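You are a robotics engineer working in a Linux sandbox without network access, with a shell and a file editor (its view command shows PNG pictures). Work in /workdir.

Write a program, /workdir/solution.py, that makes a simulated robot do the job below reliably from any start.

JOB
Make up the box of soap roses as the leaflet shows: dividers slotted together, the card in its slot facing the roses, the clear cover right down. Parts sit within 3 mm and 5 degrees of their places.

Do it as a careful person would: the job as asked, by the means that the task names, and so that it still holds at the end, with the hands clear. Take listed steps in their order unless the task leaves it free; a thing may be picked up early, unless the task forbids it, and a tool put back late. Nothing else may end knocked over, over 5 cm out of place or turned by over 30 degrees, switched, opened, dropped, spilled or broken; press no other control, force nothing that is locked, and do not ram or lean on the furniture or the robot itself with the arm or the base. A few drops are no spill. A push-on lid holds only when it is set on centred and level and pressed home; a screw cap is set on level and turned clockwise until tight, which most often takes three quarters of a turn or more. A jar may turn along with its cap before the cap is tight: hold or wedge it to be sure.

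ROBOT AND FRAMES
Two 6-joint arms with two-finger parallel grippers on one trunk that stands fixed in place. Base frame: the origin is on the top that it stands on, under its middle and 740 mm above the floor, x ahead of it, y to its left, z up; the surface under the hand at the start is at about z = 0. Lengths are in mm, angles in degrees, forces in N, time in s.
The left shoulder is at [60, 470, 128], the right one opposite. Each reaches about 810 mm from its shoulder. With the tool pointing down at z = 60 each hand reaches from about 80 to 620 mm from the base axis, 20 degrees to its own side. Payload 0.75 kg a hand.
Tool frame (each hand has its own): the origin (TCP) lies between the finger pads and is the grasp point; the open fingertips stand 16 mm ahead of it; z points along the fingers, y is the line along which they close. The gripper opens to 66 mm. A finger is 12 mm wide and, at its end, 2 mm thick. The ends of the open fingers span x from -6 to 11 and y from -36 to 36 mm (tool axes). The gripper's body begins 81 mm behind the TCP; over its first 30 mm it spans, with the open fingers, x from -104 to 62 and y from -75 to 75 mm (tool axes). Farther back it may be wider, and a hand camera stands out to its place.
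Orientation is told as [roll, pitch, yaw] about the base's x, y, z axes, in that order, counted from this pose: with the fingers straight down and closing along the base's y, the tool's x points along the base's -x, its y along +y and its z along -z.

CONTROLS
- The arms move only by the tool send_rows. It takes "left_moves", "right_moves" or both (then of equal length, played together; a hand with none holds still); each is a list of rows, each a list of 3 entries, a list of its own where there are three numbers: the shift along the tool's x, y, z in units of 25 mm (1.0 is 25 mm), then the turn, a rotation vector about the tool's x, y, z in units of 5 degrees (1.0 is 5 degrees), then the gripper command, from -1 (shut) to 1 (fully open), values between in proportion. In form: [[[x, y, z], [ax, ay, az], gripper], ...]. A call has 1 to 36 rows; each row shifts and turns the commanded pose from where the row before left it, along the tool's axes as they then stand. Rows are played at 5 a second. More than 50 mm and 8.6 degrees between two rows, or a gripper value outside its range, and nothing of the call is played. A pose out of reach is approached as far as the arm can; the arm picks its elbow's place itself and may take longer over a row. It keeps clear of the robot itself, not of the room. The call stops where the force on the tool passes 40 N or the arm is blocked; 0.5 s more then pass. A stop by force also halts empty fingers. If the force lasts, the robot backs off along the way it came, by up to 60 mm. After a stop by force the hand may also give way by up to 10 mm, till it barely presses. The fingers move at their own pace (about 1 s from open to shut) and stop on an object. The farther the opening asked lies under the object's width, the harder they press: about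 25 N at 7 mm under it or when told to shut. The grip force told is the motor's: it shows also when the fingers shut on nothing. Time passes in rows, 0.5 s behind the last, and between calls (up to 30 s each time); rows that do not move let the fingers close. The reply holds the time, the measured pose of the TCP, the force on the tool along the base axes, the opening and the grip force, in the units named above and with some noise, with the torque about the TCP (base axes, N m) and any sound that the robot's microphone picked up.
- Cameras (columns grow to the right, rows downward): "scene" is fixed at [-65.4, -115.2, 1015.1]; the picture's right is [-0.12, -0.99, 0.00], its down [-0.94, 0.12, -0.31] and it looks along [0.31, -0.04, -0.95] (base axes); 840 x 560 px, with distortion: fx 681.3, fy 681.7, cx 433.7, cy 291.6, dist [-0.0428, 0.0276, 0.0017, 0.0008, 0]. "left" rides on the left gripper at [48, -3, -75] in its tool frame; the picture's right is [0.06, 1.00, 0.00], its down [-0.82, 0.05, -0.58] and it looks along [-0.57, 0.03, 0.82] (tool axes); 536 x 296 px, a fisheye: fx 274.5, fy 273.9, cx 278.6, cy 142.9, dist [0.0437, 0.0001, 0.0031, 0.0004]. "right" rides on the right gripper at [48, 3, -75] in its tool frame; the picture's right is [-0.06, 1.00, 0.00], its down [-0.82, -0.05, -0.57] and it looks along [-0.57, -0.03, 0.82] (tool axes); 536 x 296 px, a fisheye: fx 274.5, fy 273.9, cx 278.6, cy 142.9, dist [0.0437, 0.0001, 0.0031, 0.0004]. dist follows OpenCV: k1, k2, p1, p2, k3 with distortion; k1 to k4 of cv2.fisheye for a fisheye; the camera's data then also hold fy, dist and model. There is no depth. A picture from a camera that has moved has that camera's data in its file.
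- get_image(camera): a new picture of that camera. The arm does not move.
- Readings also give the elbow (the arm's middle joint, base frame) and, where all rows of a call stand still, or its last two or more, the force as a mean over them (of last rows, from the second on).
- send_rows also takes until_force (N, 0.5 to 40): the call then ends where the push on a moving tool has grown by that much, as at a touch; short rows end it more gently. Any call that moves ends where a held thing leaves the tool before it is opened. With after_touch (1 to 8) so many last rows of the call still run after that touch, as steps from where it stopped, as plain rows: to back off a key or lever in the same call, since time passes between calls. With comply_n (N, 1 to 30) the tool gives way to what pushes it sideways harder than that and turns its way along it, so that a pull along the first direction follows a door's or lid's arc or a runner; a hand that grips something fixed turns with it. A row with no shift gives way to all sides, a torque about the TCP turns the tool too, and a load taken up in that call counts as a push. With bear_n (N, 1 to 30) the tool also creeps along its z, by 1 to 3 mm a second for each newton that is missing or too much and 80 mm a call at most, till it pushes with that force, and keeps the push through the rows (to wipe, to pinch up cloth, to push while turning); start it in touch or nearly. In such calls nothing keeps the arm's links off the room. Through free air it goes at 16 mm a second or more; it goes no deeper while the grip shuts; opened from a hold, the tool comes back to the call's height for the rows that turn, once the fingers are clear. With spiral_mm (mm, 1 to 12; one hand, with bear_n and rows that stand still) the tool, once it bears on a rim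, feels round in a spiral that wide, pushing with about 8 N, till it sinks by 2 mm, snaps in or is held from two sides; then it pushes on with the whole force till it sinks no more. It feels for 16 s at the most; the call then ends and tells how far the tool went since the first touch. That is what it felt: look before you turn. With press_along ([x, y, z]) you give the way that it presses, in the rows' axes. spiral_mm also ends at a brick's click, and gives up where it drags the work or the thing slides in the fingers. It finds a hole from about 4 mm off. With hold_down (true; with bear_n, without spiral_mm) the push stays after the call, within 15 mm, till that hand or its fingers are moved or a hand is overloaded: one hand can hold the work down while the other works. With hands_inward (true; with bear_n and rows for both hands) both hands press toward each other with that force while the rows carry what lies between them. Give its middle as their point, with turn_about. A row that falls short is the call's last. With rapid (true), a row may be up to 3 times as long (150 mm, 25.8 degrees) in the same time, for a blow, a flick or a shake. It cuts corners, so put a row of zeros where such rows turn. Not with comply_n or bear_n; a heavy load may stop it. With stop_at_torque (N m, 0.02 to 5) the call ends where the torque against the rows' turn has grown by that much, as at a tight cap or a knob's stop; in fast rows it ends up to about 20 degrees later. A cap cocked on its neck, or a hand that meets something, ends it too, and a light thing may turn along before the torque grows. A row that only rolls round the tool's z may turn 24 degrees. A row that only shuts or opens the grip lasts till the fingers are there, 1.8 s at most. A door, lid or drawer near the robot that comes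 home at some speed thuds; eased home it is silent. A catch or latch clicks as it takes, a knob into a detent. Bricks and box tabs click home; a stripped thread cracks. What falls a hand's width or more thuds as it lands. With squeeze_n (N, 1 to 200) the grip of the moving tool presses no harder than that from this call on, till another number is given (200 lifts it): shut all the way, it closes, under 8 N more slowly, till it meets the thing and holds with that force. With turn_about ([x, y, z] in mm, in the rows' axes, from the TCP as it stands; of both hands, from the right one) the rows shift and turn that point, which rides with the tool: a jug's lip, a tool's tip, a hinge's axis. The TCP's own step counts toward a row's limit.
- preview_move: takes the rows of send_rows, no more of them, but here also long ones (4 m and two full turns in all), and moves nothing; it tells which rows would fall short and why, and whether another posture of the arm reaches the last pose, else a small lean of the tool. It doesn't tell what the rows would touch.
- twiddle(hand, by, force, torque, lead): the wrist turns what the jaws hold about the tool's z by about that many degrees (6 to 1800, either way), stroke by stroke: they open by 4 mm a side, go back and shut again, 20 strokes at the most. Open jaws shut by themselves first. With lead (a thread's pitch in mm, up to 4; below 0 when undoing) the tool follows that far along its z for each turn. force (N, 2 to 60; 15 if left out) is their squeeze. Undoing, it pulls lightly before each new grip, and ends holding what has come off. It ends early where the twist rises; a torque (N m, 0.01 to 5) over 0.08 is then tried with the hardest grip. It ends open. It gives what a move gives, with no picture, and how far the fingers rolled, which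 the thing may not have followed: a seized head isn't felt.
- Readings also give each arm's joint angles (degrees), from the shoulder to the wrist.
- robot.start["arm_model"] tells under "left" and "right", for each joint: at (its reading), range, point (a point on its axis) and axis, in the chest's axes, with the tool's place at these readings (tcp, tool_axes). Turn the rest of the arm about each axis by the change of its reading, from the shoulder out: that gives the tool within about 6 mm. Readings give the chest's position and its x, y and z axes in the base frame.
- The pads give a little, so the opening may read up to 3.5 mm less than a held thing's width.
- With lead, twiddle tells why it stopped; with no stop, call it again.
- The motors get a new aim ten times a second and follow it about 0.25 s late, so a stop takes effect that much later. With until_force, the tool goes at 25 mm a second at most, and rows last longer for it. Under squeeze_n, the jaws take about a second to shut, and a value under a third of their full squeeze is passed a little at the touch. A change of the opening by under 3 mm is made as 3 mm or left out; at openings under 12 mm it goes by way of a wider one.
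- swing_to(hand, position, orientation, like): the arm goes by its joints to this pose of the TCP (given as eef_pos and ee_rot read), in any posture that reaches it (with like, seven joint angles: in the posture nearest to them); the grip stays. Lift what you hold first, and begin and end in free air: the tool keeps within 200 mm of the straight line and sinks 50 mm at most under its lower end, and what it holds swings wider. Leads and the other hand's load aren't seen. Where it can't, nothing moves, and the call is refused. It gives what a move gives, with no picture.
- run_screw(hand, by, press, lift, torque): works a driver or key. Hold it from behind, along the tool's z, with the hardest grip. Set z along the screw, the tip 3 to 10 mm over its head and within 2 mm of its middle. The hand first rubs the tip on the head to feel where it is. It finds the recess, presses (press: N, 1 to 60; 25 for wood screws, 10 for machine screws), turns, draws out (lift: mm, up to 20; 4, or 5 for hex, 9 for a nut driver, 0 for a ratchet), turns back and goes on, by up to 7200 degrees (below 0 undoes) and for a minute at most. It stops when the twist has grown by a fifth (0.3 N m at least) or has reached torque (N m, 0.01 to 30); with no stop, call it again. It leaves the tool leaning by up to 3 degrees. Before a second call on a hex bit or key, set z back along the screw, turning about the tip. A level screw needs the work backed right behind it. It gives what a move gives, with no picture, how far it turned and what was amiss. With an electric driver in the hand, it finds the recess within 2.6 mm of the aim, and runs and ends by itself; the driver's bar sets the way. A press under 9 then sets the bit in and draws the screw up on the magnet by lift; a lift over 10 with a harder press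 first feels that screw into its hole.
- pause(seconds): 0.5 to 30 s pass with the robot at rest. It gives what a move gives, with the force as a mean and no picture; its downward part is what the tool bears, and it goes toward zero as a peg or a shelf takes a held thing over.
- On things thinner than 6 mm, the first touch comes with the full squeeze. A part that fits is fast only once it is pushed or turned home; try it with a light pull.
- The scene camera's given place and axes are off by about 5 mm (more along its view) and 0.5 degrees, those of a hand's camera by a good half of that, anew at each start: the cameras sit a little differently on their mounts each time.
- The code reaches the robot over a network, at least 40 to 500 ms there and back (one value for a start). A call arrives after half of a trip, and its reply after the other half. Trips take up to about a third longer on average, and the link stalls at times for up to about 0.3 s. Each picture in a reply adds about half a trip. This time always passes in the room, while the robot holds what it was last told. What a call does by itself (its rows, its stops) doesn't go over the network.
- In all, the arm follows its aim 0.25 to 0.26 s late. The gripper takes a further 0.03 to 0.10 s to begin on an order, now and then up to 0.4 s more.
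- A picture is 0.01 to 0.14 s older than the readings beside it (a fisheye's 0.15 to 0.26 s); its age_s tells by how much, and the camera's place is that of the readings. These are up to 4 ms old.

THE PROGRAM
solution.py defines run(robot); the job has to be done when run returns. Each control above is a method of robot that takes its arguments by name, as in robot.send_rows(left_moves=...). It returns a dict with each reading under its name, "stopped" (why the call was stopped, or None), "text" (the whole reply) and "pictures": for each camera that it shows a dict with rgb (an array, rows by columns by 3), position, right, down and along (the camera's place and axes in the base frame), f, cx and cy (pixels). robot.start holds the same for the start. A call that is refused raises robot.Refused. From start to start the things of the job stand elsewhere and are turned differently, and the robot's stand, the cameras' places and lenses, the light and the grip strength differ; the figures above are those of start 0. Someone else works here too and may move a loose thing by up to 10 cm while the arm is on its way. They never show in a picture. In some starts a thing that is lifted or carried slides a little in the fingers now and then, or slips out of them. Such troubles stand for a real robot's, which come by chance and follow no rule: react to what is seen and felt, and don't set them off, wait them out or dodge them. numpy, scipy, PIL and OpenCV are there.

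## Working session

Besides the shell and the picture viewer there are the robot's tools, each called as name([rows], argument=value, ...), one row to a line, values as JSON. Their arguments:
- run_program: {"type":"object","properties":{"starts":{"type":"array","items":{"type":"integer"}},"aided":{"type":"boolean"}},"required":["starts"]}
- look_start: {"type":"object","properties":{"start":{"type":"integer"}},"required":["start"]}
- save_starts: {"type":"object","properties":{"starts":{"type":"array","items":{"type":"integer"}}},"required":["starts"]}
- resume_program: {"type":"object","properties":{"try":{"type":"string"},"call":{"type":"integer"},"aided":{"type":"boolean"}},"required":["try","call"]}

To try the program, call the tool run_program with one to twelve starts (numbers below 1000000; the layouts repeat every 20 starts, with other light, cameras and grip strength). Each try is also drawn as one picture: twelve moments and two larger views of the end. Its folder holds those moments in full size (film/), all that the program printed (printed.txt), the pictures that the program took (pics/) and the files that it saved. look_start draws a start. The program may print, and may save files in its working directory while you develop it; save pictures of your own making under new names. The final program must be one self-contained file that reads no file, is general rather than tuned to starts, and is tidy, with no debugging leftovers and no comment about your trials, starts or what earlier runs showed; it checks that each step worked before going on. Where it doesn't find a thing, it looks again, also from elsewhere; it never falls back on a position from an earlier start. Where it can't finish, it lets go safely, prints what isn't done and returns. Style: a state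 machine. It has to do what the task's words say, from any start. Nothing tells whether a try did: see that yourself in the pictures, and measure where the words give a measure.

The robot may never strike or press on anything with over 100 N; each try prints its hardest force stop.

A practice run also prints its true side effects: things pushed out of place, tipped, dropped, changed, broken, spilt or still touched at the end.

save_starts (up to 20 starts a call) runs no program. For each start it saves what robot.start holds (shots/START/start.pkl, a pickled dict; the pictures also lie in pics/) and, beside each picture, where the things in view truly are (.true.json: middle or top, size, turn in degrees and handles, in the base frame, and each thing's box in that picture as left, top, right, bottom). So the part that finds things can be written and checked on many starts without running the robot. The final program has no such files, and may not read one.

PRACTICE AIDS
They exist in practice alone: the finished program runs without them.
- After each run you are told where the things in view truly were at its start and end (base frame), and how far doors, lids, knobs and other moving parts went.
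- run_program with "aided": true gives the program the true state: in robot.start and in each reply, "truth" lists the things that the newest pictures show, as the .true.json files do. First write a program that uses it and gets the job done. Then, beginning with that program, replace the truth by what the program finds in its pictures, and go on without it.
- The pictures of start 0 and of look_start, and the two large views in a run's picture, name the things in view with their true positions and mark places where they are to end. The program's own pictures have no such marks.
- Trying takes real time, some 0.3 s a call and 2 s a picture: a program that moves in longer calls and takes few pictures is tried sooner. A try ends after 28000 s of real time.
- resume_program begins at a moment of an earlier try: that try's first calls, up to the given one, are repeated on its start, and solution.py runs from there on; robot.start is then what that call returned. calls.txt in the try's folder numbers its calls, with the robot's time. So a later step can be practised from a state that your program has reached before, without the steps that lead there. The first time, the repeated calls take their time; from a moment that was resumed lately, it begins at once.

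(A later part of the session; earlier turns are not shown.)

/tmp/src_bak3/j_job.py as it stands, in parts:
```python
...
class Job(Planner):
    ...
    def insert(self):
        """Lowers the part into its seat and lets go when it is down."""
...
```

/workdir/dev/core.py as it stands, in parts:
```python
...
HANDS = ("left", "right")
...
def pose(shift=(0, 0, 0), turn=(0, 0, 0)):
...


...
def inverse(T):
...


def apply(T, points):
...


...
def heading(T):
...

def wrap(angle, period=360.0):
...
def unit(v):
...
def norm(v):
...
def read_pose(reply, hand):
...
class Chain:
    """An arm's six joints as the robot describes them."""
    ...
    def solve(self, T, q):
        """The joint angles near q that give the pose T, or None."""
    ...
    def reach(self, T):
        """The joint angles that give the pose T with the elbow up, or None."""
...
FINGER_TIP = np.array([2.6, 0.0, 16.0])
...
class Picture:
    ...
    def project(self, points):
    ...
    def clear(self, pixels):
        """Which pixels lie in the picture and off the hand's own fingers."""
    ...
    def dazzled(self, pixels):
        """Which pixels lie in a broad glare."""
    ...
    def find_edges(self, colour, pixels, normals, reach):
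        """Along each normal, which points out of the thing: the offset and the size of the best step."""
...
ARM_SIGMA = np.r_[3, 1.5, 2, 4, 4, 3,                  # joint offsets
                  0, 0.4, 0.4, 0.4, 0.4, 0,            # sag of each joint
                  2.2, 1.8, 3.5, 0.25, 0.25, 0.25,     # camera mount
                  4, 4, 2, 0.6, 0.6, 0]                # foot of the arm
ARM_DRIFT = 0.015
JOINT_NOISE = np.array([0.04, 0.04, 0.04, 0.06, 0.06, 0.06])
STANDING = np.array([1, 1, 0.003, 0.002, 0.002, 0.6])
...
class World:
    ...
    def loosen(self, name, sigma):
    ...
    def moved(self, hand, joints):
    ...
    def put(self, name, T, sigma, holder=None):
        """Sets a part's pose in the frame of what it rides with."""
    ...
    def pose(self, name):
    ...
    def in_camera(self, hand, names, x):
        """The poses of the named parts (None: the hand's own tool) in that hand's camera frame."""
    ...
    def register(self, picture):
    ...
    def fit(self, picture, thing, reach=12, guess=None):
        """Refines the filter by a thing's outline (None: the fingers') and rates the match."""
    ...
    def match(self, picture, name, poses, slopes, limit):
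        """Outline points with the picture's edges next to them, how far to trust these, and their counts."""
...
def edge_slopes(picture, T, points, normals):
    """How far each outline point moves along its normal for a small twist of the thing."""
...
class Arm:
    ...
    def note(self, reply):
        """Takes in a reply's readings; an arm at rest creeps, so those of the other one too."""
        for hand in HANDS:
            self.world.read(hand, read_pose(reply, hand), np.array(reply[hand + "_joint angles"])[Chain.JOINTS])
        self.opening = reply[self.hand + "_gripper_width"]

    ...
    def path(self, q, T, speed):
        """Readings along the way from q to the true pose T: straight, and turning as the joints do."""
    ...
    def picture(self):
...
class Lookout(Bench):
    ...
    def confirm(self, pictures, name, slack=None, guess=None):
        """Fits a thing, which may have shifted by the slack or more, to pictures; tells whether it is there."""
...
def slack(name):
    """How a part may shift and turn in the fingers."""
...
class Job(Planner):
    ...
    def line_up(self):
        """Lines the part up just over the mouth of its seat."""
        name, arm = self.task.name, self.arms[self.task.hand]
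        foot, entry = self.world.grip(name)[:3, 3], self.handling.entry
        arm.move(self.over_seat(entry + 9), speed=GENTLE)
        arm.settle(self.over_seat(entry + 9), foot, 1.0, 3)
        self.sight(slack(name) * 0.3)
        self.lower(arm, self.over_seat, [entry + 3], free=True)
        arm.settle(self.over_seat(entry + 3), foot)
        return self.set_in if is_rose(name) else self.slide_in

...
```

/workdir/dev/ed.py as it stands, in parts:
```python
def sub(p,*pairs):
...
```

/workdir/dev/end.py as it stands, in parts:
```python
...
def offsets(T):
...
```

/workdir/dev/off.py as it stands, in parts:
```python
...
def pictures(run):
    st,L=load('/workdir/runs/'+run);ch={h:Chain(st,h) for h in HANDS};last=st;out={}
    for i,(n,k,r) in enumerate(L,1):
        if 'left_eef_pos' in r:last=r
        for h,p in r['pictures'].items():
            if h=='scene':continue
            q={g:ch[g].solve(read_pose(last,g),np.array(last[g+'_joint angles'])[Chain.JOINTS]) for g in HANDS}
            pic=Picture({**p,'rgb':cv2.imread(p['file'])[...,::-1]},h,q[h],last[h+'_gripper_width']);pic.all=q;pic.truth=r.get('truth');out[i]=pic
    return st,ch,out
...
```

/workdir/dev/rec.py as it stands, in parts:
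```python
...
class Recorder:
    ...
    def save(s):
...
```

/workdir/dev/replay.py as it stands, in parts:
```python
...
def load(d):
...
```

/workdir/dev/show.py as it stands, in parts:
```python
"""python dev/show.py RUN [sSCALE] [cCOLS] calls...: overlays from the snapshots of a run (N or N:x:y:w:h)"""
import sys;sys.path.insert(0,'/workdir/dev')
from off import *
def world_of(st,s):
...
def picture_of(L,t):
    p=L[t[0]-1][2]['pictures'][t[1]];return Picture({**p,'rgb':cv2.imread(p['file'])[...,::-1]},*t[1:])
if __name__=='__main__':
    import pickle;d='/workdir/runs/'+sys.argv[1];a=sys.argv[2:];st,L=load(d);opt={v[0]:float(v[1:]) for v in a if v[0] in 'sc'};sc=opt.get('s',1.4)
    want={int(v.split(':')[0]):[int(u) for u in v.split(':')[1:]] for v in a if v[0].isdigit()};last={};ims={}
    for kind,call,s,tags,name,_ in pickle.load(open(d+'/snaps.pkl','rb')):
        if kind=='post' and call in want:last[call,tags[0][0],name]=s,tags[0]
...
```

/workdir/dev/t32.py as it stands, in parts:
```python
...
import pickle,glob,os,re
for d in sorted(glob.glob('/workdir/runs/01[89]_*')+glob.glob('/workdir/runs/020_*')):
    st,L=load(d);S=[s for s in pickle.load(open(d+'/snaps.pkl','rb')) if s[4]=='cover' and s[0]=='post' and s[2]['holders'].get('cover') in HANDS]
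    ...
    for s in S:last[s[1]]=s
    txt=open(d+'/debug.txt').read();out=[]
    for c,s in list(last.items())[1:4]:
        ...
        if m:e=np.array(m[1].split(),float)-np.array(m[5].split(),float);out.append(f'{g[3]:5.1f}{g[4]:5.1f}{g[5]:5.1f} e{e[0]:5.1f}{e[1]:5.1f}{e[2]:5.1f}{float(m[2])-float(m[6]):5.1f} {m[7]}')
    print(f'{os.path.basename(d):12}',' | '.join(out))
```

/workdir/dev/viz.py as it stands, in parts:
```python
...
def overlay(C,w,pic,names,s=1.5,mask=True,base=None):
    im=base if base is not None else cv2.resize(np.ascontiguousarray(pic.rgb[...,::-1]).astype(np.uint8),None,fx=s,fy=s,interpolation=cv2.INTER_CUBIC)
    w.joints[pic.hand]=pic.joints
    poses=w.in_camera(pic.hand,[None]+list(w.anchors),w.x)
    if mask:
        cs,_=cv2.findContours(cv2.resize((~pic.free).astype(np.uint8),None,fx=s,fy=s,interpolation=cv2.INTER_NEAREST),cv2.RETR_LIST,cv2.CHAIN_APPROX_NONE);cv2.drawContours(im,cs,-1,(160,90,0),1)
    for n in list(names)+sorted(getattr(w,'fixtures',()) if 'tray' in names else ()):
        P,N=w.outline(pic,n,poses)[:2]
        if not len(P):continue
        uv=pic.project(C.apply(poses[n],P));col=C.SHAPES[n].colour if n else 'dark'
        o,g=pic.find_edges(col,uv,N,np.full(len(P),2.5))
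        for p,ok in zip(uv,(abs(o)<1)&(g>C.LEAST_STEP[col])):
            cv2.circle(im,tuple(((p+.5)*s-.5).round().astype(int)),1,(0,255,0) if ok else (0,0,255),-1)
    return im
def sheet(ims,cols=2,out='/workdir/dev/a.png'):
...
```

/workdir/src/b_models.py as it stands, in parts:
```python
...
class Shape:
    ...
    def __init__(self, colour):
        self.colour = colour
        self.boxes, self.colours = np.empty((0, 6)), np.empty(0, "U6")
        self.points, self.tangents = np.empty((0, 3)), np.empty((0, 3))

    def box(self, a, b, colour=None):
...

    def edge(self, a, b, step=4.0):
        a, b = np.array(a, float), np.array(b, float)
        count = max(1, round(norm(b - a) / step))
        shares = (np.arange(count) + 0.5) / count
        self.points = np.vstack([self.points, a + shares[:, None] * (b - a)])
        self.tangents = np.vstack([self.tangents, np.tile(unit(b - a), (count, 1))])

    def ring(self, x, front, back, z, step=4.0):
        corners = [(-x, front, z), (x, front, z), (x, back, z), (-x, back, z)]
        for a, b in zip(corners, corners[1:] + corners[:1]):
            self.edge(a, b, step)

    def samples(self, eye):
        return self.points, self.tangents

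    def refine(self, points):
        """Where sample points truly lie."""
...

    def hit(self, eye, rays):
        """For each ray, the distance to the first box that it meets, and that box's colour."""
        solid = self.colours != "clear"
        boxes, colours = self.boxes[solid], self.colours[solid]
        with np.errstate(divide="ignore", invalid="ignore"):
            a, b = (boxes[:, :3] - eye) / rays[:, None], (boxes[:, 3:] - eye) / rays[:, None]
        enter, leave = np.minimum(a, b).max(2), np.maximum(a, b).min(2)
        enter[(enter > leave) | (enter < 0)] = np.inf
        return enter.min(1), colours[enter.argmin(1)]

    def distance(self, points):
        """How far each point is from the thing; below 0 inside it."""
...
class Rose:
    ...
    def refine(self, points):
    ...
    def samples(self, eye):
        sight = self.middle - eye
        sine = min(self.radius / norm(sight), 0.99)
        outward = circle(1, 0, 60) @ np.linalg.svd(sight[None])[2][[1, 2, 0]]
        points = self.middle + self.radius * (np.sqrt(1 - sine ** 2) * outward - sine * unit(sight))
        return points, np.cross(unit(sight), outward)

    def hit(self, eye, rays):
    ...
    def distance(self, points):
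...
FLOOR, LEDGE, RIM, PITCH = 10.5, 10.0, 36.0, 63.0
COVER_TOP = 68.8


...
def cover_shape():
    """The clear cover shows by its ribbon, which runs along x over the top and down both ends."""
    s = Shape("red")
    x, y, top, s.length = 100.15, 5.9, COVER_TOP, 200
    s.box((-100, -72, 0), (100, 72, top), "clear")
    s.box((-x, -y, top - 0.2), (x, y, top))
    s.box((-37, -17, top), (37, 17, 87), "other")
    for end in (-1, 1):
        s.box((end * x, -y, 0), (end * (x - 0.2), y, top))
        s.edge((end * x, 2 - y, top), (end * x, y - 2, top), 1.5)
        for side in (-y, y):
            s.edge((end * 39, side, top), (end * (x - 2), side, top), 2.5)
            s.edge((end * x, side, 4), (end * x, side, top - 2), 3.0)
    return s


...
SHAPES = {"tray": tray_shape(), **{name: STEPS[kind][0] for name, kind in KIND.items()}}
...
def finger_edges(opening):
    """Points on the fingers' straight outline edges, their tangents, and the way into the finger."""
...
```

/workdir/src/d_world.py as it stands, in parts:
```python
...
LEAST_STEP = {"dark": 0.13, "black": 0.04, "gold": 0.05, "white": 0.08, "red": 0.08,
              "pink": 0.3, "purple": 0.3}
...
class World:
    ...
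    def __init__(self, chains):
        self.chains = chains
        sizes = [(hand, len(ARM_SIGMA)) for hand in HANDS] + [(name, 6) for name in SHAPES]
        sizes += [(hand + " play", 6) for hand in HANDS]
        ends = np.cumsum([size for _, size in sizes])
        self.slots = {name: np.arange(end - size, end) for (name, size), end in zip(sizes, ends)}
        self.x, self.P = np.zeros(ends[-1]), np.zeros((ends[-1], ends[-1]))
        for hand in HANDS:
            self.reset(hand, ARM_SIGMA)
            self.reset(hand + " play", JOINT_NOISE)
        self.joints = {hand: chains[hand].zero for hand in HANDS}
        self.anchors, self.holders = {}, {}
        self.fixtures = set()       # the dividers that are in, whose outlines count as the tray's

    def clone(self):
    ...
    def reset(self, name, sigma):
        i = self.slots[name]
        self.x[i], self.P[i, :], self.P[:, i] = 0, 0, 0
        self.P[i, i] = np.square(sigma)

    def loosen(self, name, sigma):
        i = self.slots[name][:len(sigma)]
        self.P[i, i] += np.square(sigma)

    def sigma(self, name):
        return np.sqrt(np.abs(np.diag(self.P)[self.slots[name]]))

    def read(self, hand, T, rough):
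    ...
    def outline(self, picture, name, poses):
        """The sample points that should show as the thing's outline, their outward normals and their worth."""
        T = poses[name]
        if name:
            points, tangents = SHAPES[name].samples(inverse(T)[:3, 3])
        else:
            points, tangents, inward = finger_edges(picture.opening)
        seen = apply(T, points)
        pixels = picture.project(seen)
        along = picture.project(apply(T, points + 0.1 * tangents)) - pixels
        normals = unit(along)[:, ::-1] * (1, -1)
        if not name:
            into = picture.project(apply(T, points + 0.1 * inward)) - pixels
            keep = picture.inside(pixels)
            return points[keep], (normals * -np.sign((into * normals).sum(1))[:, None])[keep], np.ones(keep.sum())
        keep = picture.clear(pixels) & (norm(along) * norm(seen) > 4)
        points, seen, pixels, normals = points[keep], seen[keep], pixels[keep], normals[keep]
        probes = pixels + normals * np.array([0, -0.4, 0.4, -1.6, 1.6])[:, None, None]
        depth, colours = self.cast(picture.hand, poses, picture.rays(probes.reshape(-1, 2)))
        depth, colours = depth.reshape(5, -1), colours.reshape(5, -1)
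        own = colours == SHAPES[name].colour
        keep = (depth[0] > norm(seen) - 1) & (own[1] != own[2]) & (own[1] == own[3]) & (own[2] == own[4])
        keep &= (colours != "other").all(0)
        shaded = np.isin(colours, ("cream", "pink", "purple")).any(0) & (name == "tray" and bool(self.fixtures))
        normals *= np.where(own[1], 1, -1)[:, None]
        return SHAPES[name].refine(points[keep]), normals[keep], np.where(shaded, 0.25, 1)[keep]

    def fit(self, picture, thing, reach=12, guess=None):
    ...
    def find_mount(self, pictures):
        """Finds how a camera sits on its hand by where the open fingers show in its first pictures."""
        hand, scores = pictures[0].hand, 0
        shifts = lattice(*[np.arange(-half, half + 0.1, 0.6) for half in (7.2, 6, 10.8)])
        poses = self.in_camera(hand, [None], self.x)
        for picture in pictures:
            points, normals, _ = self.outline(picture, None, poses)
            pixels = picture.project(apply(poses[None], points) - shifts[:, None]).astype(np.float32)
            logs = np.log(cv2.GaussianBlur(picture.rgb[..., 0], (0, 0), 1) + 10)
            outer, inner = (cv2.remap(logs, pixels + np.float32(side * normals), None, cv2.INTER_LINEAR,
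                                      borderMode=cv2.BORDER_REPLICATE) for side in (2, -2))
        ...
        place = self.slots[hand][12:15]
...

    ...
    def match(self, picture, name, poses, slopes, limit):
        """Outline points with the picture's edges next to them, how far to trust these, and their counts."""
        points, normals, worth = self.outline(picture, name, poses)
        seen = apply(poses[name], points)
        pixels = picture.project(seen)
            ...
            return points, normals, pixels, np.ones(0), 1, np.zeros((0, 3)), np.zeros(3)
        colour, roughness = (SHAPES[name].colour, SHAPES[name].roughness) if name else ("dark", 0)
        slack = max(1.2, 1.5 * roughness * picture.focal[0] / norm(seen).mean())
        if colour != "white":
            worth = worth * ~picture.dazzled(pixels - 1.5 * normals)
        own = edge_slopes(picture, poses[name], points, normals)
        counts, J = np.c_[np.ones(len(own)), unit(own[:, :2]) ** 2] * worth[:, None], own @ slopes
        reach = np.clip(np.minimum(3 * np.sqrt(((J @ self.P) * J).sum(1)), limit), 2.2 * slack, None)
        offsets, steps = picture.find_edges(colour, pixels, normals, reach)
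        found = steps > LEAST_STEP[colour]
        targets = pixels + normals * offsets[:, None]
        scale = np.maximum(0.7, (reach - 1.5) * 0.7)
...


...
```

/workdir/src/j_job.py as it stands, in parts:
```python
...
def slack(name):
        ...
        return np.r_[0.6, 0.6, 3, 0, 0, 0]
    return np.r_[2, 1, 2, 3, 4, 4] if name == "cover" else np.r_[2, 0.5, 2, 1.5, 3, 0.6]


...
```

```bash
cd /workdir && export OMP_NUM_THREADS=1 OPENBLAS_NUM_THREADS=1; rm -rf /tmp/src_bak5; cp -r src /tmp/src_bak5; cat dev/ed.py dev/build.py; cat > dev/t33.py <<'EOF'
"""passive replay of the cover stage with the present code: python dev/t33.py [opts] RUNGLOB..."""
import sys;sys.path.insert(0,'/workdir/dev')
from show import *
import pickle,glob,os,re
class Fake(Lookout):
    def __init__(s,w):s.world=w
def joints_at(st,L,ch,c):
    last=next(r for n,k,r in L[:c][::-1] if 'left_eef_pos' in r)
    return {g:ch[g].solve(read_pose(last,g),np.array(last[g+'_joint angles'])[Chain.JOINTS]) for g in HANDS}
def prepare(d):
    f='/tmp/cov_'+os.path.basename(d)+'.pkl'
    st,L=load(d);S=[s for s in pickle.load(open(d+'/snaps.pkl','rb')) if s[0]=='post']
    k=next((i for i,s in enumerate(S) if s[4]=='cover' and s[2]['holders'].get('cover') in HANDS),None)
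    if k is None:return None
    w=world_of(st,S[k][2])
    if os.path.exists(f):w.P=pickle.load(open(f,'rb'))
    else:
        T=[s for s in S[:k] if s[4]=='tray'];T=T[:14]+T[14:-8:3]+T[-8:];v=world_of(st,T[0][2]);v.P*=0
        for h in HANDS:v.loosen(h,ARM_SIGMA*np.r_[[1]*12,[.03]*3,[1]*9]);v.loosen(h+' play',JOINT_NOISE)
        v.loosen('tray',STANDING*10)
        for s in T:
            P=v.P;v=world_of(st,s[2]);v.P=P
            for h in HANDS:v.loosen(h,np.full(len(ARM_SIGMA),ARM_DRIFT*14)[:6])
            v.loosen('tray',STANDING*.5);v.fit(picture_of(L,s[3][0]),'tray',3)
        w.P=v.P;pickle.dump(w.P,open(f,'wb'))
    steps=[];state=None
    for line in open(d+'/debug.txt'):
        if m:=re.match(r'\[\d+\] == (\w+)',line):state=m[1]
        if (m:=re.match(r'\[(\d+)\] sight cover \[(.*?)\] (\S+) r(\S+) p(\S+) true \[(.*?)\] (\S+) t(\S+)',line)) and state!='check':
            c=int(m[1]);tags=list({s[3][0][0]:s[3][0] for s in S if s[1]==c}.values())
            steps.append((state,c,tags,np.array(m[6].split(),float),float(m[7]),float(m[8])))
        elif steps and state in('check','finish'):break
    return st,L,w,S[k],steps
def play_run(d,hook=None,most=6):
    r=prepare(d)
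    if r is None:return
    st,L,w,s0,steps=r;f=Fake(w);hand=w.holders['cover'];out=[]
    w.put('cover',w.anchors['cover'],C.slack('cover')*.4,hand);f.confirm([picture_of(L,s0[3][0])],'cover')
    for state,c,tags,true,yaw,tilt in steps[:most]:
        for h,q in joints_at(st,L,w.chains,c).items():w.moved(h,q)
        ps=[picture_of(L,t) for t in tags];log=[]
        C.say=lambda *a,**k:log.append(a[2:]) if a[0]=='confirm' else None
        a=f.confirm(ps,'tray',C.NUDGE*(1 if state=='slide_in' else .3));b=f.confirm(ps,'cover',C.slack('cover')*{'carry':1,'line_up':.3}.get(state,.5))
        U=inverse(w.pose('tray'))@w.pose('cover');e=np.r_[apply(U,(0,0,43.5))-true,wrap(heading(U)-yaw,180),np.degrees(np.arccos(min(1,U[2,2])))-tilt]
        out.append((state,c,e,a,b,log,w.x[w.slots['cover']].copy()))
        if hook:hook(d,state,c,w,ps)
    return out
if __name__=='__main__':
    from multiprocessing import Pool
    for a in sys.argv[1:]:
        if '=' in a:exec(a,vars(C))
    ds=sorted(d for a in sys.argv[1:] if '=' not in a and a!='v' for d in glob.glob('/workdir/runs/'+a))
    E={}
    for d,out in zip(ds,Pool(2).map(play_run,ds,1)):
        if not out:continue
        if 'v' in sys.argv:print(f'{os.path.basename(d):12}','|'.join(''.join(f'{v:5.1f}' for v in e)+('' if a else 'T')+('' if b else 'C') for s,c,e,a,b,_,_ in out[:4]))
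        for s,c,e,a,b,log,g in out:
            E.setdefault(s,[]).append(e)
            if not(a and b):print('   ',os.path.basename(d),c,log)
    for s,e in E.items():print(s,len(e),'rms',np.sqrt(np.mean(np.square(e),0)),'max',np.abs(e).max(0))
EOF
python dev/build.py; time python dev/t33.py '01[89]_*' '020_*'
```

```text
def sub(p,*pairs):
    p='/workdir/'+p;s=open(p).read()
    for a,b in zip(pairs[::2],pairs[1::2]):
        assert s.count(a)==1,(p,s.count(a),a);s=s.replace(a,b)
    open(p,'w').write(s)
import glob,sys,re
src=''.join(open(f).read() for f in sorted(glob.glob('/workdir/src/*.py')))
open('/workdir/dev/core.py','w').write(src)
if sys.argv[1:]==['final']:
    out=''.join(l for l in src.splitlines(True) if not l.rstrip().endswith('#D'))
    out=re.sub(r'\n{4,}','\n\n\n',out);open('/workdir/solution.py','w').write(out)
elif len(sys.argv)>1:
    extra=''.join('\n\n'+open('/workdir/dev/'+f).read() for f in sys.argv[1:])
    open('/workdir/solution.py','w').write(src+extra)
    018_start14 608 [(True, 148/184 78/96 70/89), (None, 84/106 4/24 80/82), (None, 85/104 5/23 80/81, 'x4')]
    018_start14 613 [(True, 184/232 85/103 98/129), (None, 81/110 4/28 77/82), (None, 88/127 5/33 83/94, 'x4')]
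    020_start41 505 [(True, 190/241 108/134 82/107), (None, 127/159 9/35 118/124), (None, 133/163 11/37 122/126, 'x4')]
    020_start54 445 [(None, 136/279 73/108 63/171), (None, 138/282 72/107 66/176, 'x4'), (True, 122/126 18/20 104/106)]
carry 33 rms [1.15 0.85 0.7  0.92 0.91] max [3.14 3.04 2.23 2.83 2.9 ]
line_up 33 rms [0.94 0.62 0.74 0.84 1.4 ] max [2.43 1.44 3.16 2.48 2.94]
slide_in 50 rms [0.99 1.19 0.7  0.65 0.82] max [2.57 3.98 1.41 1.55 2.32]
real	3m16.013s
user	6m6.562s
sys	0m3.909s
```

```bash
cd /workdir && export OMP_NUM_THREADS=1 OPENBLAS_NUM_THREADS=1; cat > /tmp/e1.py <<'EOF'
import sys;sys.path.insert(0,'/workdir/dev')
from ed import sub
sub('src/d_world.py',
'''        self.x[i], self.P[i, :], self.P[:, i] = 0, 0, 0
        self.P[i, i] = np.square(sigma)

    def loosen(self, name, sigma):
        i = self.slots[name][:len(sigma)]
        self.P[i, i] += np.square(sigma)
''','''        self.x[i], self.P[i, :], self.P[:, i] = 0, 0, 0
        self.loosen(name, sigma)

    def loosen(self, name, sigma):
        """Allows for an unseen change; a part that is held turns about the fingertips."""
        i, change = self.slots[name][:len(sigma)], np.diag(sigma).astype(float)
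        if self.holders.get(name) in HANDS:
            change[:3, 3:] = np.cross(apply(inverse(self.anchors[name]), FINGER_TIP), np.radians(change[3:, 3:])).T
        self.P[np.ix_(i, i)] += change @ change.T
''',
'''        self.x, self.P = np.zeros(ends[-1]), np.zeros((ends[-1], ends[-1]))
        for hand in HANDS:
            self.reset(hand, ARM_SIGMA)
            self.reset(hand + " play", JOINT_NOISE)
        self.joints = {hand: chains[hand].zero for hand in HANDS}
        self.anchors, self.holders = {}, {}
        self.fixtures = set()       # the dividers that are in, whose outlines count as the tray's
''','''        self.x, self.P = np.zeros(ends[-1]), np.zeros((ends[-1], ends[-1]))
        self.joints = {hand: chains[hand].zero for hand in HANDS}
        self.anchors, self.holders = {}, {}
        self.fixtures = set()       # the dividers that are in, whose outlines count as the tray's
        for hand in HANDS:
            self.reset(hand, ARM_SIGMA)
            self.reset(hand + " play", JOINT_NOISE)
''')
EOF
python /tmp/e1.py; python dev/build.py; time python dev/t33.py '01[89]_*' '020_*' 'slack=lambda n:np.r_[2,.5,2,.8,3,.8]'
```

```text
    018_start14 608 [(True, 148/184 79/96 70/89), (None, 83/102 3/21 80/81), (None, 83/103 3/22 80/81, 'x4')]
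    018_start14 613 [(True, 180/228 86/104 94/124), (None, 83/107 5/27 78/80), (None, 83/107 5/27 78/80, 'x4')]
    018_start15 572 [(True, 152/218 79/100 72/118), (None, 82/100 3/19 79/81), (None, 82/99 3/18 79/81, 'x4')]
    020_start41 505 [(True, 190/240 107/133 83/108), (None, 133/163 10/36 123/127), (None, 133/163 10/36 123/127, 'x4')]
    020_start54 445 [(None, 134/279 73/108 61/171), (None, 138/281 72/107 66/174, 'x4'), (True, 121/124 18/20 103/104)]
carry 33 rms [0.77 0.7  0.77 0.54 0.65] max [1.81 1.56 2.69 1.87 1.54]
line_up 33 rms [0.75 0.71 0.64 0.48 1.15] max [1.75 2.25 2.13 1.96 2.6 ]
slide_in 50 rms [0.84 0.88 0.64 0.47 0.69] max [1.98 2.47 1.3  1.38 2.33]
real	0m52.848s
user	1m38.304s
sys	0m0.525s
```

```bash
cd /workdir && export OMP_NUM_THREADS=1 OPENBLAS_NUM_THREADS=1; cat > /tmp/e2.py <<'EOF'
import sys;sys.path.insert(0,'/workdir/dev')
from ed import sub
sub('src/j_job.py','np.r_[2, 1, 2, 3, 4, 4] if name == "cover"','np.r_[2, 0.5, 2, 0.8, 3, 0.8] if name == "cover"')
sub('src/b_models.py',
'''        self.points, self.tangents = np.empty((0, 3)), np.empty((0, 3))
''','''        self.points, self.tangents, self.tints = np.empty((0, 3)), np.empty((0, 3)), np.empty(0, "U6")
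''',
'''    def edge(self, a, b, step=4.0):
''','''    def edge(self, a, b, step=4.0, colour=None):
''',
'''(count, 1))])

    def ring(self, x, front, back, z, step=4.0):
''','''(count, 1))])
        self.tints = np.append(self.tints, [colour or self.colour] * count)

    def ring(self, x, front, back, z, step=4.0, colour=None):
''',
'''            self.edge(a, b, step)

    def samples(self, eye):
        return self.points, self.tangents
''','''            self.edge(a, b, step, colour)

    def samples(self, eye):
        return self.points, self.tangents, self.tints
''',
'''        return points, np.cross(unit(sight), outward)
''','''        return points, np.cross(unit(sight), outward), np.full(len(points), self.colour)
''',
'''    """The clear cover shows by its ribbon, which runs along x over the top and down both ends."""
''','''    """The clear cover shows by its ribbon, which runs over the top and down both ends, and by its gilt rim."""
''',
'''    for end in (-1, 1):
        s.box((end * x, -y, 0), (end * (x - 0.2), y, top))
''','''    for z in (0, BAND):
        s.ring(100.1, -72.1, 72.1, z, 7.0, "gold")
    for end in (-1, 1):
        s.box((end * 100.1, -72.1, 0), (end * 100, 72.1, BAND), "gold")
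        s.box((-100.1, end * 72.1, 0), (100.1, end * 72, BAND), "gold")
        s.box((end * x, -y, 0), (end * (x - 0.2), y, top))
''','COVER_TOP = 68.8\n','COVER_TOP, BAND = 68.8, 3.0\n')
sub('src/d_world.py',
'''        """The sample points that should show as the thing's outline, their outward normals and their worth."""
        T = poses[name]
        if name:
            points, tangents = SHAPES[name].samples(inverse(T)[:3, 3])
        else:
            points, tangents, inward = finger_edges(picture.opening)
''','''        """The sample points that should show as the thing's outline, their outward normals, colours and worth."""
        T, eye = poses[name], inverse(poses[name])[:3, 3]
        if name:
            points, tangents, tints = SHAPES[name].samples(eye)
        else:
            points, tangents, inward = finger_edges(picture.opening)
''',
'''            return points[keep], (normals * -np.sign((into * normals).sum(1))[:, None])[keep], np.ones(keep.sum())
        keep = picture.clear(pixels) & (norm(along) * norm(seen) > 4)
        points, seen, pixels, normals = points[keep], seen[keep], pixels[keep], normals[keep]
''','''            normals *= -np.sign((into * normals).sum(1))[:, None]
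            return points[keep], normals[keep], np.full(keep.sum(), "dark"), np.ones(keep.sum())
        keep = picture.clear(pixels) & (norm(along) * norm(seen) > 4)
        points, seen, pixels, normals, tints = (values[keep] for values in (points, seen, pixels, normals, tints))
''',
'''        own = colours == SHAPES[name].colour
''','''        own = colours == tints
''',
'''        shaded = np.isin(colours, ("cream", "pink", "purple")).any(0) & (name == "tray" and bool(self.fixtures))
        normals *= np.where(own[1], 1, -1)[:, None]
        return SHAPES[name].refine(points[keep]), normals[keep], np.where(shaded, 0.25, 1)[keep]
''','''        faint = np.isin(colours, ("cream", "pink", "purple")).any(0) & (name == "tray" and bool(self.fixtures))
        if name == "cover":
            faint = SHAPES[name].distance(points + 8 * unit(eye - points)) < 0.5
        worth = np.where(faint, 0.25, 1) * np.where(tints == SHAPES[name].colour, 1, 0.25)
        normals *= np.where(own[1], 1, -1)[:, None]
        return SHAPES[name].refine(points[keep]), normals[keep], tints[keep], worth[keep]
''',
'''        points, normals, worth = self.outline(picture, name, poses)
''','''        points, normals, tints, worth = self.outline(picture, name, poses)
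''',
'''            points, normals, _ = self.outline(picture, None, poses)
''','''            points, normals, *_ = self.outline(picture, None, poses)
''',
'''        colour, roughness = (SHAPES[name].colour, SHAPES[name].roughness) if name else ("dark", 0)
''','''        roughness = SHAPES[name].roughness if name else 0
''',
'''        if colour != "white":
            worth = worth * ~picture.dazzled(pixels - 1.5 * normals)
''','''        worth = worth * ((tints == "white") | ~picture.dazzled(pixels - 1.5 * normals))
''',
'''        offsets, steps = picture.find_edges(colour, pixels, normals, reach)
        found = steps > LEAST_STEP[colour]
''','''        offsets, found = np.zeros(len(points)), np.zeros(len(points), bool)
        for colour in np.unique(tints):
            alike = tints == colour
            offsets[alike], steps = picture.find_edges(colour, pixels[alike], normals[alike], reach[alike])
            found[alike] = steps > LEAST_STEP[colour]
''')
sub('dev/viz.py',
'''        P,N=w.outline(pic,n,poses)[:2]
''','''        P,N,K=w.outline(pic,n,poses)[:3]
''','''        o,g=pic.find_edges(col,uv,N,np.full(len(P),2.5))
        for p,ok in zip(uv,(abs(o)<1)&(g>C.LEAST_STEP[col])):
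''','''        good=np.zeros(len(P),bool)
        for col in set(K):
            o,g=pic.find_edges(col,uv[K==col],N[K==col],np.full((K==col).sum(),2.5));good[K==col]=(abs(o)<1)&(g>C.LEAST_STEP[col])
        for p,ok in zip(uv,good):
''')
EOF
python /tmp/e2.py; python dev/build.py; time python dev/t33.py '01[89]_*' '020_*' v
```

```text
018_start1     0.6  0.2  0.9 -0.1  0.4|  1.4  0.1  0.7 -0.0 -0.8|  0.7  0.0  0.3 -0.2 -0.6|  1.3  1.0 -0.1 -0.3 -1.0
018_start11    0.0  0.7  0.5  0.1  0.1| -0.8  0.7  0.3  0.6 -0.4|  0.0  0.4  0.2 -0.1 -0.4| -0.2  0.2  0.7  0.5  0.3
018_start12   -0.2 -0.1  0.6 -0.2  0.1| -1.3  0.1  0.5 -1.0 -0.6| -0.9  0.5  0.2  0.3 -0.4| -0.5  0.0 -0.1 -0.3 -0.7
018_start13   -1.0  0.5  1.1 -0.1  0.7| -0.4  0.1  0.5  0.0  0.4| -0.4  0.3  0.5  0.1 -0.4| -0.9  0.1  0.6 -0.3  0.5
018_start14   -0.2  1.4 -0.8  0.3  0.4| -0.6  0.5 -0.8  0.6 -0.4| -1.4 -0.3 -1.1  0.4 -0.9|  0.2  0.4  0.2 -0.0  0.5
018_start15   -0.3  1.1 -0.0 -0.8 -0.3|  0.3  0.5 -0.1 -0.2 -1.6| -0.4 -0.7  0.1 -1.1  0.5| -0.7 -1.1  0.0 -0.7  2.1
018_start17   -0.2  0.4 -0.2  0.0  0.4| -1.2  0.0  0.7  0.1  0.4| -0.2 -0.1 -0.6 -0.1 -1.2| -0.4 -0.9 -0.1  0.1  0.4
018_start2    -1.8 -0.2  0.5 -0.4  0.6| -1.1 -0.6  0.2 -0.0  0.5| -1.5 -0.4  0.1  0.2 -0.4| -1.6 -0.3 -0.2 -0.4  0.2
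018_start4    -0.2  0.8 -0.2 -0.7 -0.1|  0.3  0.4 -0.3 -0.1 -0.5|  0.5  0.4 -1.1 -1.3  0.0| -0.4 -0.4 -0.7 -1.1 -0.4
018_start6    -1.2 -0.3  0.5 -0.1  0.1| -1.0 -0.9  1.0  0.2  0.2| -1.4 -1.7  0.1  0.1  0.2| -1.5 -1.3  1.1  0.1  0.1
018_start7    -0.5 -0.6  1.3 -0.4 -0.6| -0.1 -0.2  0.4 -0.1  0.7|  0.1  0.6  0.9 -0.0  0.1| -0.2 -0.7  0.6 -0.3  0.9
018_start9    -1.1  0.4  1.3 -0.4 -0.9| -0.5  0.8  1.3 -0.2 -0.5| -1.3  0.4  0.9 -0.1  0.3| -0.2  0.2  1.5 -0.0  0.5
019_start18    0.2  0.6 -0.4 -0.5 -0.2|  0.6  0.5 -0.9 -0.0  1.0|  1.7  1.3 -1.2 -0.8 -1.7|  0.2  0.7 -1.3 -0.2  1.3
019_start19    1.2  1.8  0.4 -0.2  0.2|  0.6  0.7  0.0  0.3  0.5|  0.2  0.9 -0.2 -0.2 -0.4| -0.1  1.0 -0.5 -0.1  0.1
019_start34    0.4 -0.3  0.7  0.1  0.3|  0.7  0.7 -0.4 -0.5 -0.6| -0.0  0.8 -0.2  0.5  0.3|  0.6  0.5 -0.3 -0.7  1.2
020_start20    0.3  0.1  0.4 -0.8 -0.8|  0.1 -0.9  0.0  0.2  0.5| -0.3 -1.0 -0.4 -0.1  0.3| -0.8 -0.3  0.2  0.4  0.1
020_start23    0.8  0.8  0.5 -0.2 -0.3|  0.6  0.1  0.4 -0.4 -0.1| -0.1 -0.1 -0.1 -0.3  0.3|  0.7 -0.9 -0.6 -0.3  1.8
020_start25   -0.6 -0.3  0.1  0.1 -0.3| -1.5 -0.6  0.6  0.1 -0.4| -0.5 -1.8 -0.1 -0.1  0.4| -1.1 -0.4  0.5  0.1  0.1
020_start27   -1.1 -0.2  0.7 -0.2 -0.1| -1.4 -0.5  0.0  0.5 -0.5| -1.3 -1.4  0.4 -0.1 -0.1| -0.6 -0.6  0.0  0.3  0.3
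020_start28    0.2 -0.7  1.0 -0.6 -0.6|  0.3 -0.7  0.9 -0.1 -0.2|  0.6 -1.5 -0.4  0.1  0.4|  0.8 -1.8  0.5  0.5  0.9
020_start30   -1.1  0.6  0.9  0.1  0.3| -1.0 -0.3 -0.6 -0.0  0.8| -1.7  0.8  1.0  0.3 -0.9| -1.8  0.5  1.3 -0.3  0.3
020_start32    0.2  1.2 -0.2  0.0  0.0| -0.9  0.6  1.6 -0.0  0.1| -1.6  2.4  0.8  0.2 -0.8| -1.9  0.9  0.8 -1.2  0.7
020_start33   -1.0  0.5  0.8 -0.8  0.2| -0.4  0.1  0.5 -0.3  0.2| -0.5  0.4  0.0 -0.6  0.2| -0.3 -0.7  0.3 -0.7  0.4
020_start36    0.5 -0.9  0.2 -0.4  0.3|  0.1 -1.2  0.3  0.1 -0.5|  0.1 -0.6 -0.5 -0.5 -1.4| -0.2 -0.5 -0.1 -0.3 -0.8
020_start37   -0.6  0.2 -0.8  0.4 -0.3|  0.0  0.4 -1.0  0.0  0.2| -0.6 -0.4 -0.7 -0.0 -0.8| -0.5 -0.2 -0.5  0.3 -0.9
020_start41    0.9  0.4  0.4 -0.2 -0.5| -0.0 -0.2  0.4  0.0  0.2|  0.2  0.1 -0.1  0.7 -1.1|  0.3  0.1  0.1 -0.2 -0.5
020_start54   -1.0 -1.0  2.2 -0.1  0.9T| -0.9 -1.1  0.1 -0.5 -0.7| -0.2  0.1  0.4 -1.1 -0.7| -0.4  0.3  0.7 -0.9 -1.2
    020_start54 445 [(None, 139/275 73/103 66/173), (None, 142/279 74/104 68/175, 'x4'), (True, 124/132 12/14 111/118)]
carry 33 rms [0.71 0.71 0.75 0.51 0.55] max [1.76 1.77 2.24 1.61 1.37]
line_up 33 rms [0.78 0.71 0.65 0.47 0.68] max [1.49 1.89 1.61 1.85 1.61]
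slide_in 50 rms [0.88 0.96 0.63 0.45 0.78] max [1.88 2.38 1.49 1.3  2.14]
real	0m54.708s
user	1m43.800s
sys	0m0.334s
```

```bash
cd /workdir && export OMP_NUM_THREADS=1 OPENBLAS_NUM_THREADS=1; cat > dev/t34.py <<'EOF'
import sys;sys.path.insert(0,'/workdir/dev')
from t33 import *
def one(d):
    R=[]
    def hook(d,state,c,w,ps):
        for p in ps:
            w.register(p);poses=w.in_camera(p.hand,[None]+list(w.anchors),w.x);P,N,K,W=w.outline(p,'cover',poses);g=K=='gold'
            if not g.any():continue
            seen=apply(poses['cover'],P[g]);o,s=p.find_edges('gold',p.project(seen),N[g],np.full(g.sum(),2.5))
            J=edge_slopes(p,poses['cover'],P[g],N[g])
            R.extend(np.c_[P[g],W[g],o,s,J[:,:3],np.full(g.sum(),p.hand==w.holders['cover'])])
    play_run(d,hook,4);return np.array(R)
from multiprocessing import Pool
R=np.vstack(Pool(2).map(one,sorted(glob.glob('/workdir/runs/01[89]_*')+glob.glob('/workdir/runs/020_*')),1));np.save('/tmp/band.npy',R)
for holder in (0,1):
  for veil in (0,1):
    for z in (0,1):
      for end in (0,1):
        m=(R[:,9]==holder)&((R[:,3]<.1)==veil)&((R[:,2]>1)==z)&((abs(R[:,0])>100)==end)
        if m.sum()<20:continue
        f=m&(R[:,5]>.05);print('holder',holder,'veil',veil,'top',z,'end',end,m.sum(),'found %.2f'%(f.sum()/m.sum()),'px',np.percentile(R[f,4],[16,50,84]) if f.any() else '','dz px/mm %.2f'%np.median(R[m,8]))
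EOF
python dev/t34.py
```

```text
holder 0 veil 0 top 0 end 0 1431 found 0.98 px [0.1  0.56 1.23] dz px/mm -0.73
holder 0 veil 0 top 0 end 1 535 found 0.98 px [0.21 0.95 1.5 ] dz px/mm -0.67
holder 0 veil 0 top 1 end 0 1324 found 1.00 px [0.4  0.94 1.4 ] dz px/mm 0.76
holder 0 veil 0 top 1 end 1 483 found 0.98 px [0.14 0.65 1.39] dz px/mm 0.70
holder 0 veil 1 top 0 end 0 1267 found 0.41 px [0.28 0.81 1.43] dz px/mm -0.66
holder 0 veil 1 top 0 end 1 667 found 0.46 px [0.05 0.81 1.36] dz px/mm -0.63
holder 0 veil 1 top 1 end 0 1278 found 0.71 px [-0.14  0.43  1.11] dz px/mm 0.67
holder 0 veil 1 top 1 end 1 731 found 0.73 px [0.01 0.58 1.35] dz px/mm 0.63
holder 1 veil 1 top 0 end 0 1101 found 0.64 px [-0.23  0.16  1.21] dz px/mm -0.62
holder 1 veil 1 top 1 end 0 1114 found 0.53 px [0.05 0.84 1.58] dz px/mm 0.64
```

```bash
cd /workdir && export OMP_NUM_THREADS=1 OPENBLAS_NUM_THREADS=1; cat > /tmp/e3.py <<'EOF'
import sys;sys.path.insert(0,'/workdir/dev')
from ed import sub
sub('src/b_models.py','COVER_TOP, BAND = 68.8, 3.0\n','COVER_TOP = 68.8\n',
'''    for z in (0, BAND):
''','''    for z in band:
''','''    x, y, top, s.length = 100.15, 5.9, COVER_TOP, 200
''','''    x, y, top, band, s.length = 100.15, 5.9, COVER_TOP, (-0.4, 4.4), 200
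''',
'''-72.1, 0), (end * 100, 72.1, BAND)''','''-72.1, band[0]), (end * 100, 72.1, band[1])''',
'''72.1, 0), (100.1, end * 72, BAND)''','''72.1, band[0]), (100.1, end * 72, band[1])''')
EOF
python /tmp/e3.py; python dev/build.py; python dev/t34.py;  python dev/t33.py '01[89]_*' '020_*'
```

```text
holder 0 veil 0 top 0 end 0 2062 found 0.95 px [0.03 0.55 1.27] dz px/mm -0.65
holder 0 veil 0 top 0 end 1 832 found 0.93 px [-0.03  0.93  1.7 ] dz px/mm -0.56
holder 0 veil 0 top 1 end 0 1950 found 0.99 px [-0.65 -0.08  0.55] dz px/mm 0.68
holder 0 veil 0 top 1 end 1 808 found 0.98 px [-0.8  -0.27  0.54] dz px/mm 0.59
holder 0 veil 1 top 0 end 0 1254 found 0.42 px [-0.1   0.26  0.72] dz px/mm -0.66
holder 0 veil 1 top 0 end 1 1005 found 0.42 px [-0.33  0.26  0.92] dz px/mm -0.59
holder 0 veil 1 top 1 end 0 1298 found 0.70 px [-0.56 -0.1   0.38] dz px/mm 0.67
holder 0 veil 1 top 1 end 1 1029 found 0.62 px [-0.66 -0.06  0.63] dz px/mm 0.60
holder 1 veil 1 top 0 end 0 1123 found 0.64 px [-0.32 -0.01  0.24] dz px/mm -0.62
holder 1 veil 1 top 1 end 0 1146 found 0.53 px [-0.19  0.12  0.64] dz px/mm 0.65
carry 33 rms [0.76 0.83 0.77 0.47 0.37] max [1.46 2.74 2.6  1.19 0.78]
line_up 33 rms [0.71 0.63 0.57 0.37 0.45] max [1.41 1.65 1.52 1.11 0.99]
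slide_in 50 rms [0.66 0.78 0.55 0.45 0.88] max [1.7  1.55 1.35 1.18 2.89]
```

```bash
cd /workdir && export OMP_NUM_THREADS=1 OPENBLAS_NUM_THREADS=1; cat > /tmp/e4.py <<'EOF'
import sys;sys.path.insert(0,'/workdir/dev')
from ed import sub
sub('src/b_models.py','''    def hit(self, eye, rays):
        """For each ray, the distance to the first box that it meets, and that box's colour."""
        solid = self.colours != "clear"
''','''    def hit(self, eye, rays, through="clear"):
        """For each ray, the distance to the first box that it meets, and that box's colour."""
        solid = self.colours != through
''')
sub('src/d_world.py',
'''        faint = np.isin(colours, ("cream", "pink", "purple")).any(0) & (name == "tray" and bool(self.fixtures))
        if name == "cover":
            faint = SHAPES[name].distance(points + 8 * unit(eye - points)) < 0.5
        worth = np.where(faint, 0.25, 1) * np.where(tints == SHAPES[name].colour, 1, 0.25)
''','''        shaded = np.isin(colours, ("cream", "pink", "purple")).any(0) & (name == "tray" and bool(self.fixtures))
        worth = np.where(shaded | (tints != SHAPES[name].colour), 0.25, 1)
        if "cover" in poses:
            U = inverse(poses["cover"])
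            veil, _ = SHAPES["cover"].hit(U[:3, 3], unit(seen) @ U[:3, :3].T, through="")
            worth[veil < norm(seen) - 3] *= 0.4
''')
sub('dev/t33.py',"            if not(a and b):print","            R.extend([(l[1].matched+(-3,4,4))/np.maximum(l[1].expected,1),l[1].expected,k] for k,l in zip((0,1),(log[0],log[-1])))\n            if not(a and b) or len(log)>2:print","    E={}\n","    E={};R=[]\n")
open('/workdir/dev/t33.py','a').write("    for k in (0,1):print(k,'ratio',np.percentile([r[0] for r in R if r[2]==k],[0,5,50],axis=0).T.ravel(),'exp',np.percentile([r[1][0] for r in R if r[2]==k],[0,5,50]))\n")
EOF
python /tmp/e4.py; python dev/build.py; python dev/t33.py '01[89]_*' '020_*'
```

```text
    018_start7 504 [(None, 14/24 1/6 14/18), (None, 14/24 1/6 13/18, 'x4'), (True, 40/41 5/5 35/36)]
    018_start7 509 [(None, 13/22 3/6 11/15), (None, 14/21 3/6 11/15, 'x4'), (True, 39/39 5/5 34/34)]
    020_start32 483 [(True, 95/137 28/33 67/105), (None, 92/190 37/53 56/137), (True, 174/195 49/55 125/140, 'x4')]
    020_start54 450 [(None, 55/124 36/54 18/70), (True, 99/139 42/53 57/86, 'x4'), (True, 130/142 7/11 123/131)]
carry 33 rms [0.79 0.72 0.84 0.46 0.37] max [1.46 1.56 3.21 1.06 0.78]
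line_up 33 rms [0.71 0.6  0.55 0.38 0.46] max [1.41 1.55 1.52 1.12 0.99]
slide_in 50 rms [0.67 0.78 0.57 0.44 0.88] max [1.7  1.55 1.35 1.18 2.89]
0 ratio [0.41 0.57 0.78 0.55 0.75 0.92 0.32 0.68 0.88] exp [ 21.5   28.9  121.78]
1 ratio [0.81 0.85 0.92 0.47 0.67 1.03 0.89 0.92 0.99] exp [ 39.    43.6  156.45]
```

```bash
cd /workdir && for d in runs/01[89]_* runs/020_*; do awk -v r=$(basename $d) '/== /{st=$3} /confirm tray (None|False)/{print r, st, $0}' $d/debug.txt; done | sed 's/confirm //' | grep -v ' search ' | head -60
```

```text
018_start14 pick [647] tray False 108/234 16/82 91/152
018_start14 pick [647] tray False 109/234 16/82 93/152 x4
019_start34 pick [602] tray None 108/233 48/81 60/153
019_start34 pick [602] tray None 110/233 48/80 62/153 x4
020_start36 review [400] tray None 224/328 19/75 204/253
020_start36 review [400] tray None 222/327 19/75 203/252 x4
020_start37 slide_in [173] tray False 27/224 11/70 16/154
020_start41 slide_in [480] tray None 98/198 56/104 42/94
020_start54 carry [445] tray None 133/283 75/107 57/176
020_start54 slide_in [519] tray None 57/169 7/74 50/95
020_start54 line_up [550] tray None 116/230 34/73 82/157
```

```bash
cd /workdir && export OMP_NUM_THREADS=1 OPENBLAS_NUM_THREADS=1; cat > dev/t35.py <<'EOF'
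import sys;sys.path.insert(0,'/workdir/dev')
from t33 import *
ims=[]
for a in sys.argv[1:]:
    run,calls=a.split(':');calls=[int(c) for c in calls.split(',')]
    def hook(d,state,c,w,ps):
        if c in calls:
            for p in ps:
                w.register(p);im=overlay(C,w,p,['tray','cover'],2.4,mask=False)[:560,200:1100].copy();cv2.putText(im,f'{run[9:]}:{c}',(5,20),0,.7,(0,255,255),2);ims.append(im)
    for o in play_run('/workdir/runs/'+run,hook,4):print(o[1],o[2],o[5],o[6])
sheet(ims,2)
EOF
python dev/t35.py 020_start32:483 020_start54:450
```

```text
478 [-0.46  1.    0.02  0.26  0.13] [(True, 132/153 37/45 95/108), (True, 155/162 23/23 132/139)] [ 0.12 -0.14 -0.9   0.05 -0.81  0.16]
483 [-0.98  0.39  1.52  0.07  0.16] [(True, 95/137 28/33 67/105), (None, 92/190 37/53 56/137), (True, 174/195 49/55 125/140, 'x4')] [-0.28  0.   -5.17  0.16 -0.77  0.05]
488 [-0.31  0.51 -0.68  0.38 -0.65] [(True, 58/76 19/26 39/50), (True, 130/149 44/50 85/99)] [ 0.07 -0.39 -5.9  -0.16 -0.56  0.04]
495 [-1.21  0.18 -0.   -0.96  0.43] [(True, 101/124 23/32 78/92), (True, 163/177 45/48 118/129)] [ 0.15 -1.67 -6.73 -1.02 -0.26 -0.09]
445 [ 1.39 -1.33  3.21 -0.11  0.59] [(True, 79/151 48/68 31/83), (True, 119/139 9/17 109/122)] [ 0.52 -1.64 -1.07 -1.24 -0.21  0.01]
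450 [-0.93 -1.13  0.45 -0.57 -0.66] [(None, 55/124 36/54 18/70), (True, 99/139 42/53 57/86, 'x4'), (True, 130/142 7/11 123/131)] [-0.5  -1.36 -2.66 -0.97 -0.36  0.01]
463 [-0.04  0.34  0.18 -0.98 -0.2 ] [(True, 99/156 43/60 56/96), (True, 142/153 26/30 116/123)] [-2.72 -2.44 -2.38 -1.78  1.52 -0.1 ]
467 [-0.26  0.47  0.54 -0.72 -0.61] [(True, 79/117 31/43 48/74), (True, 167/183 42/47 125/136)] [-2.24 -2.29 -2.57 -1.68  1.56 -0.07]
```

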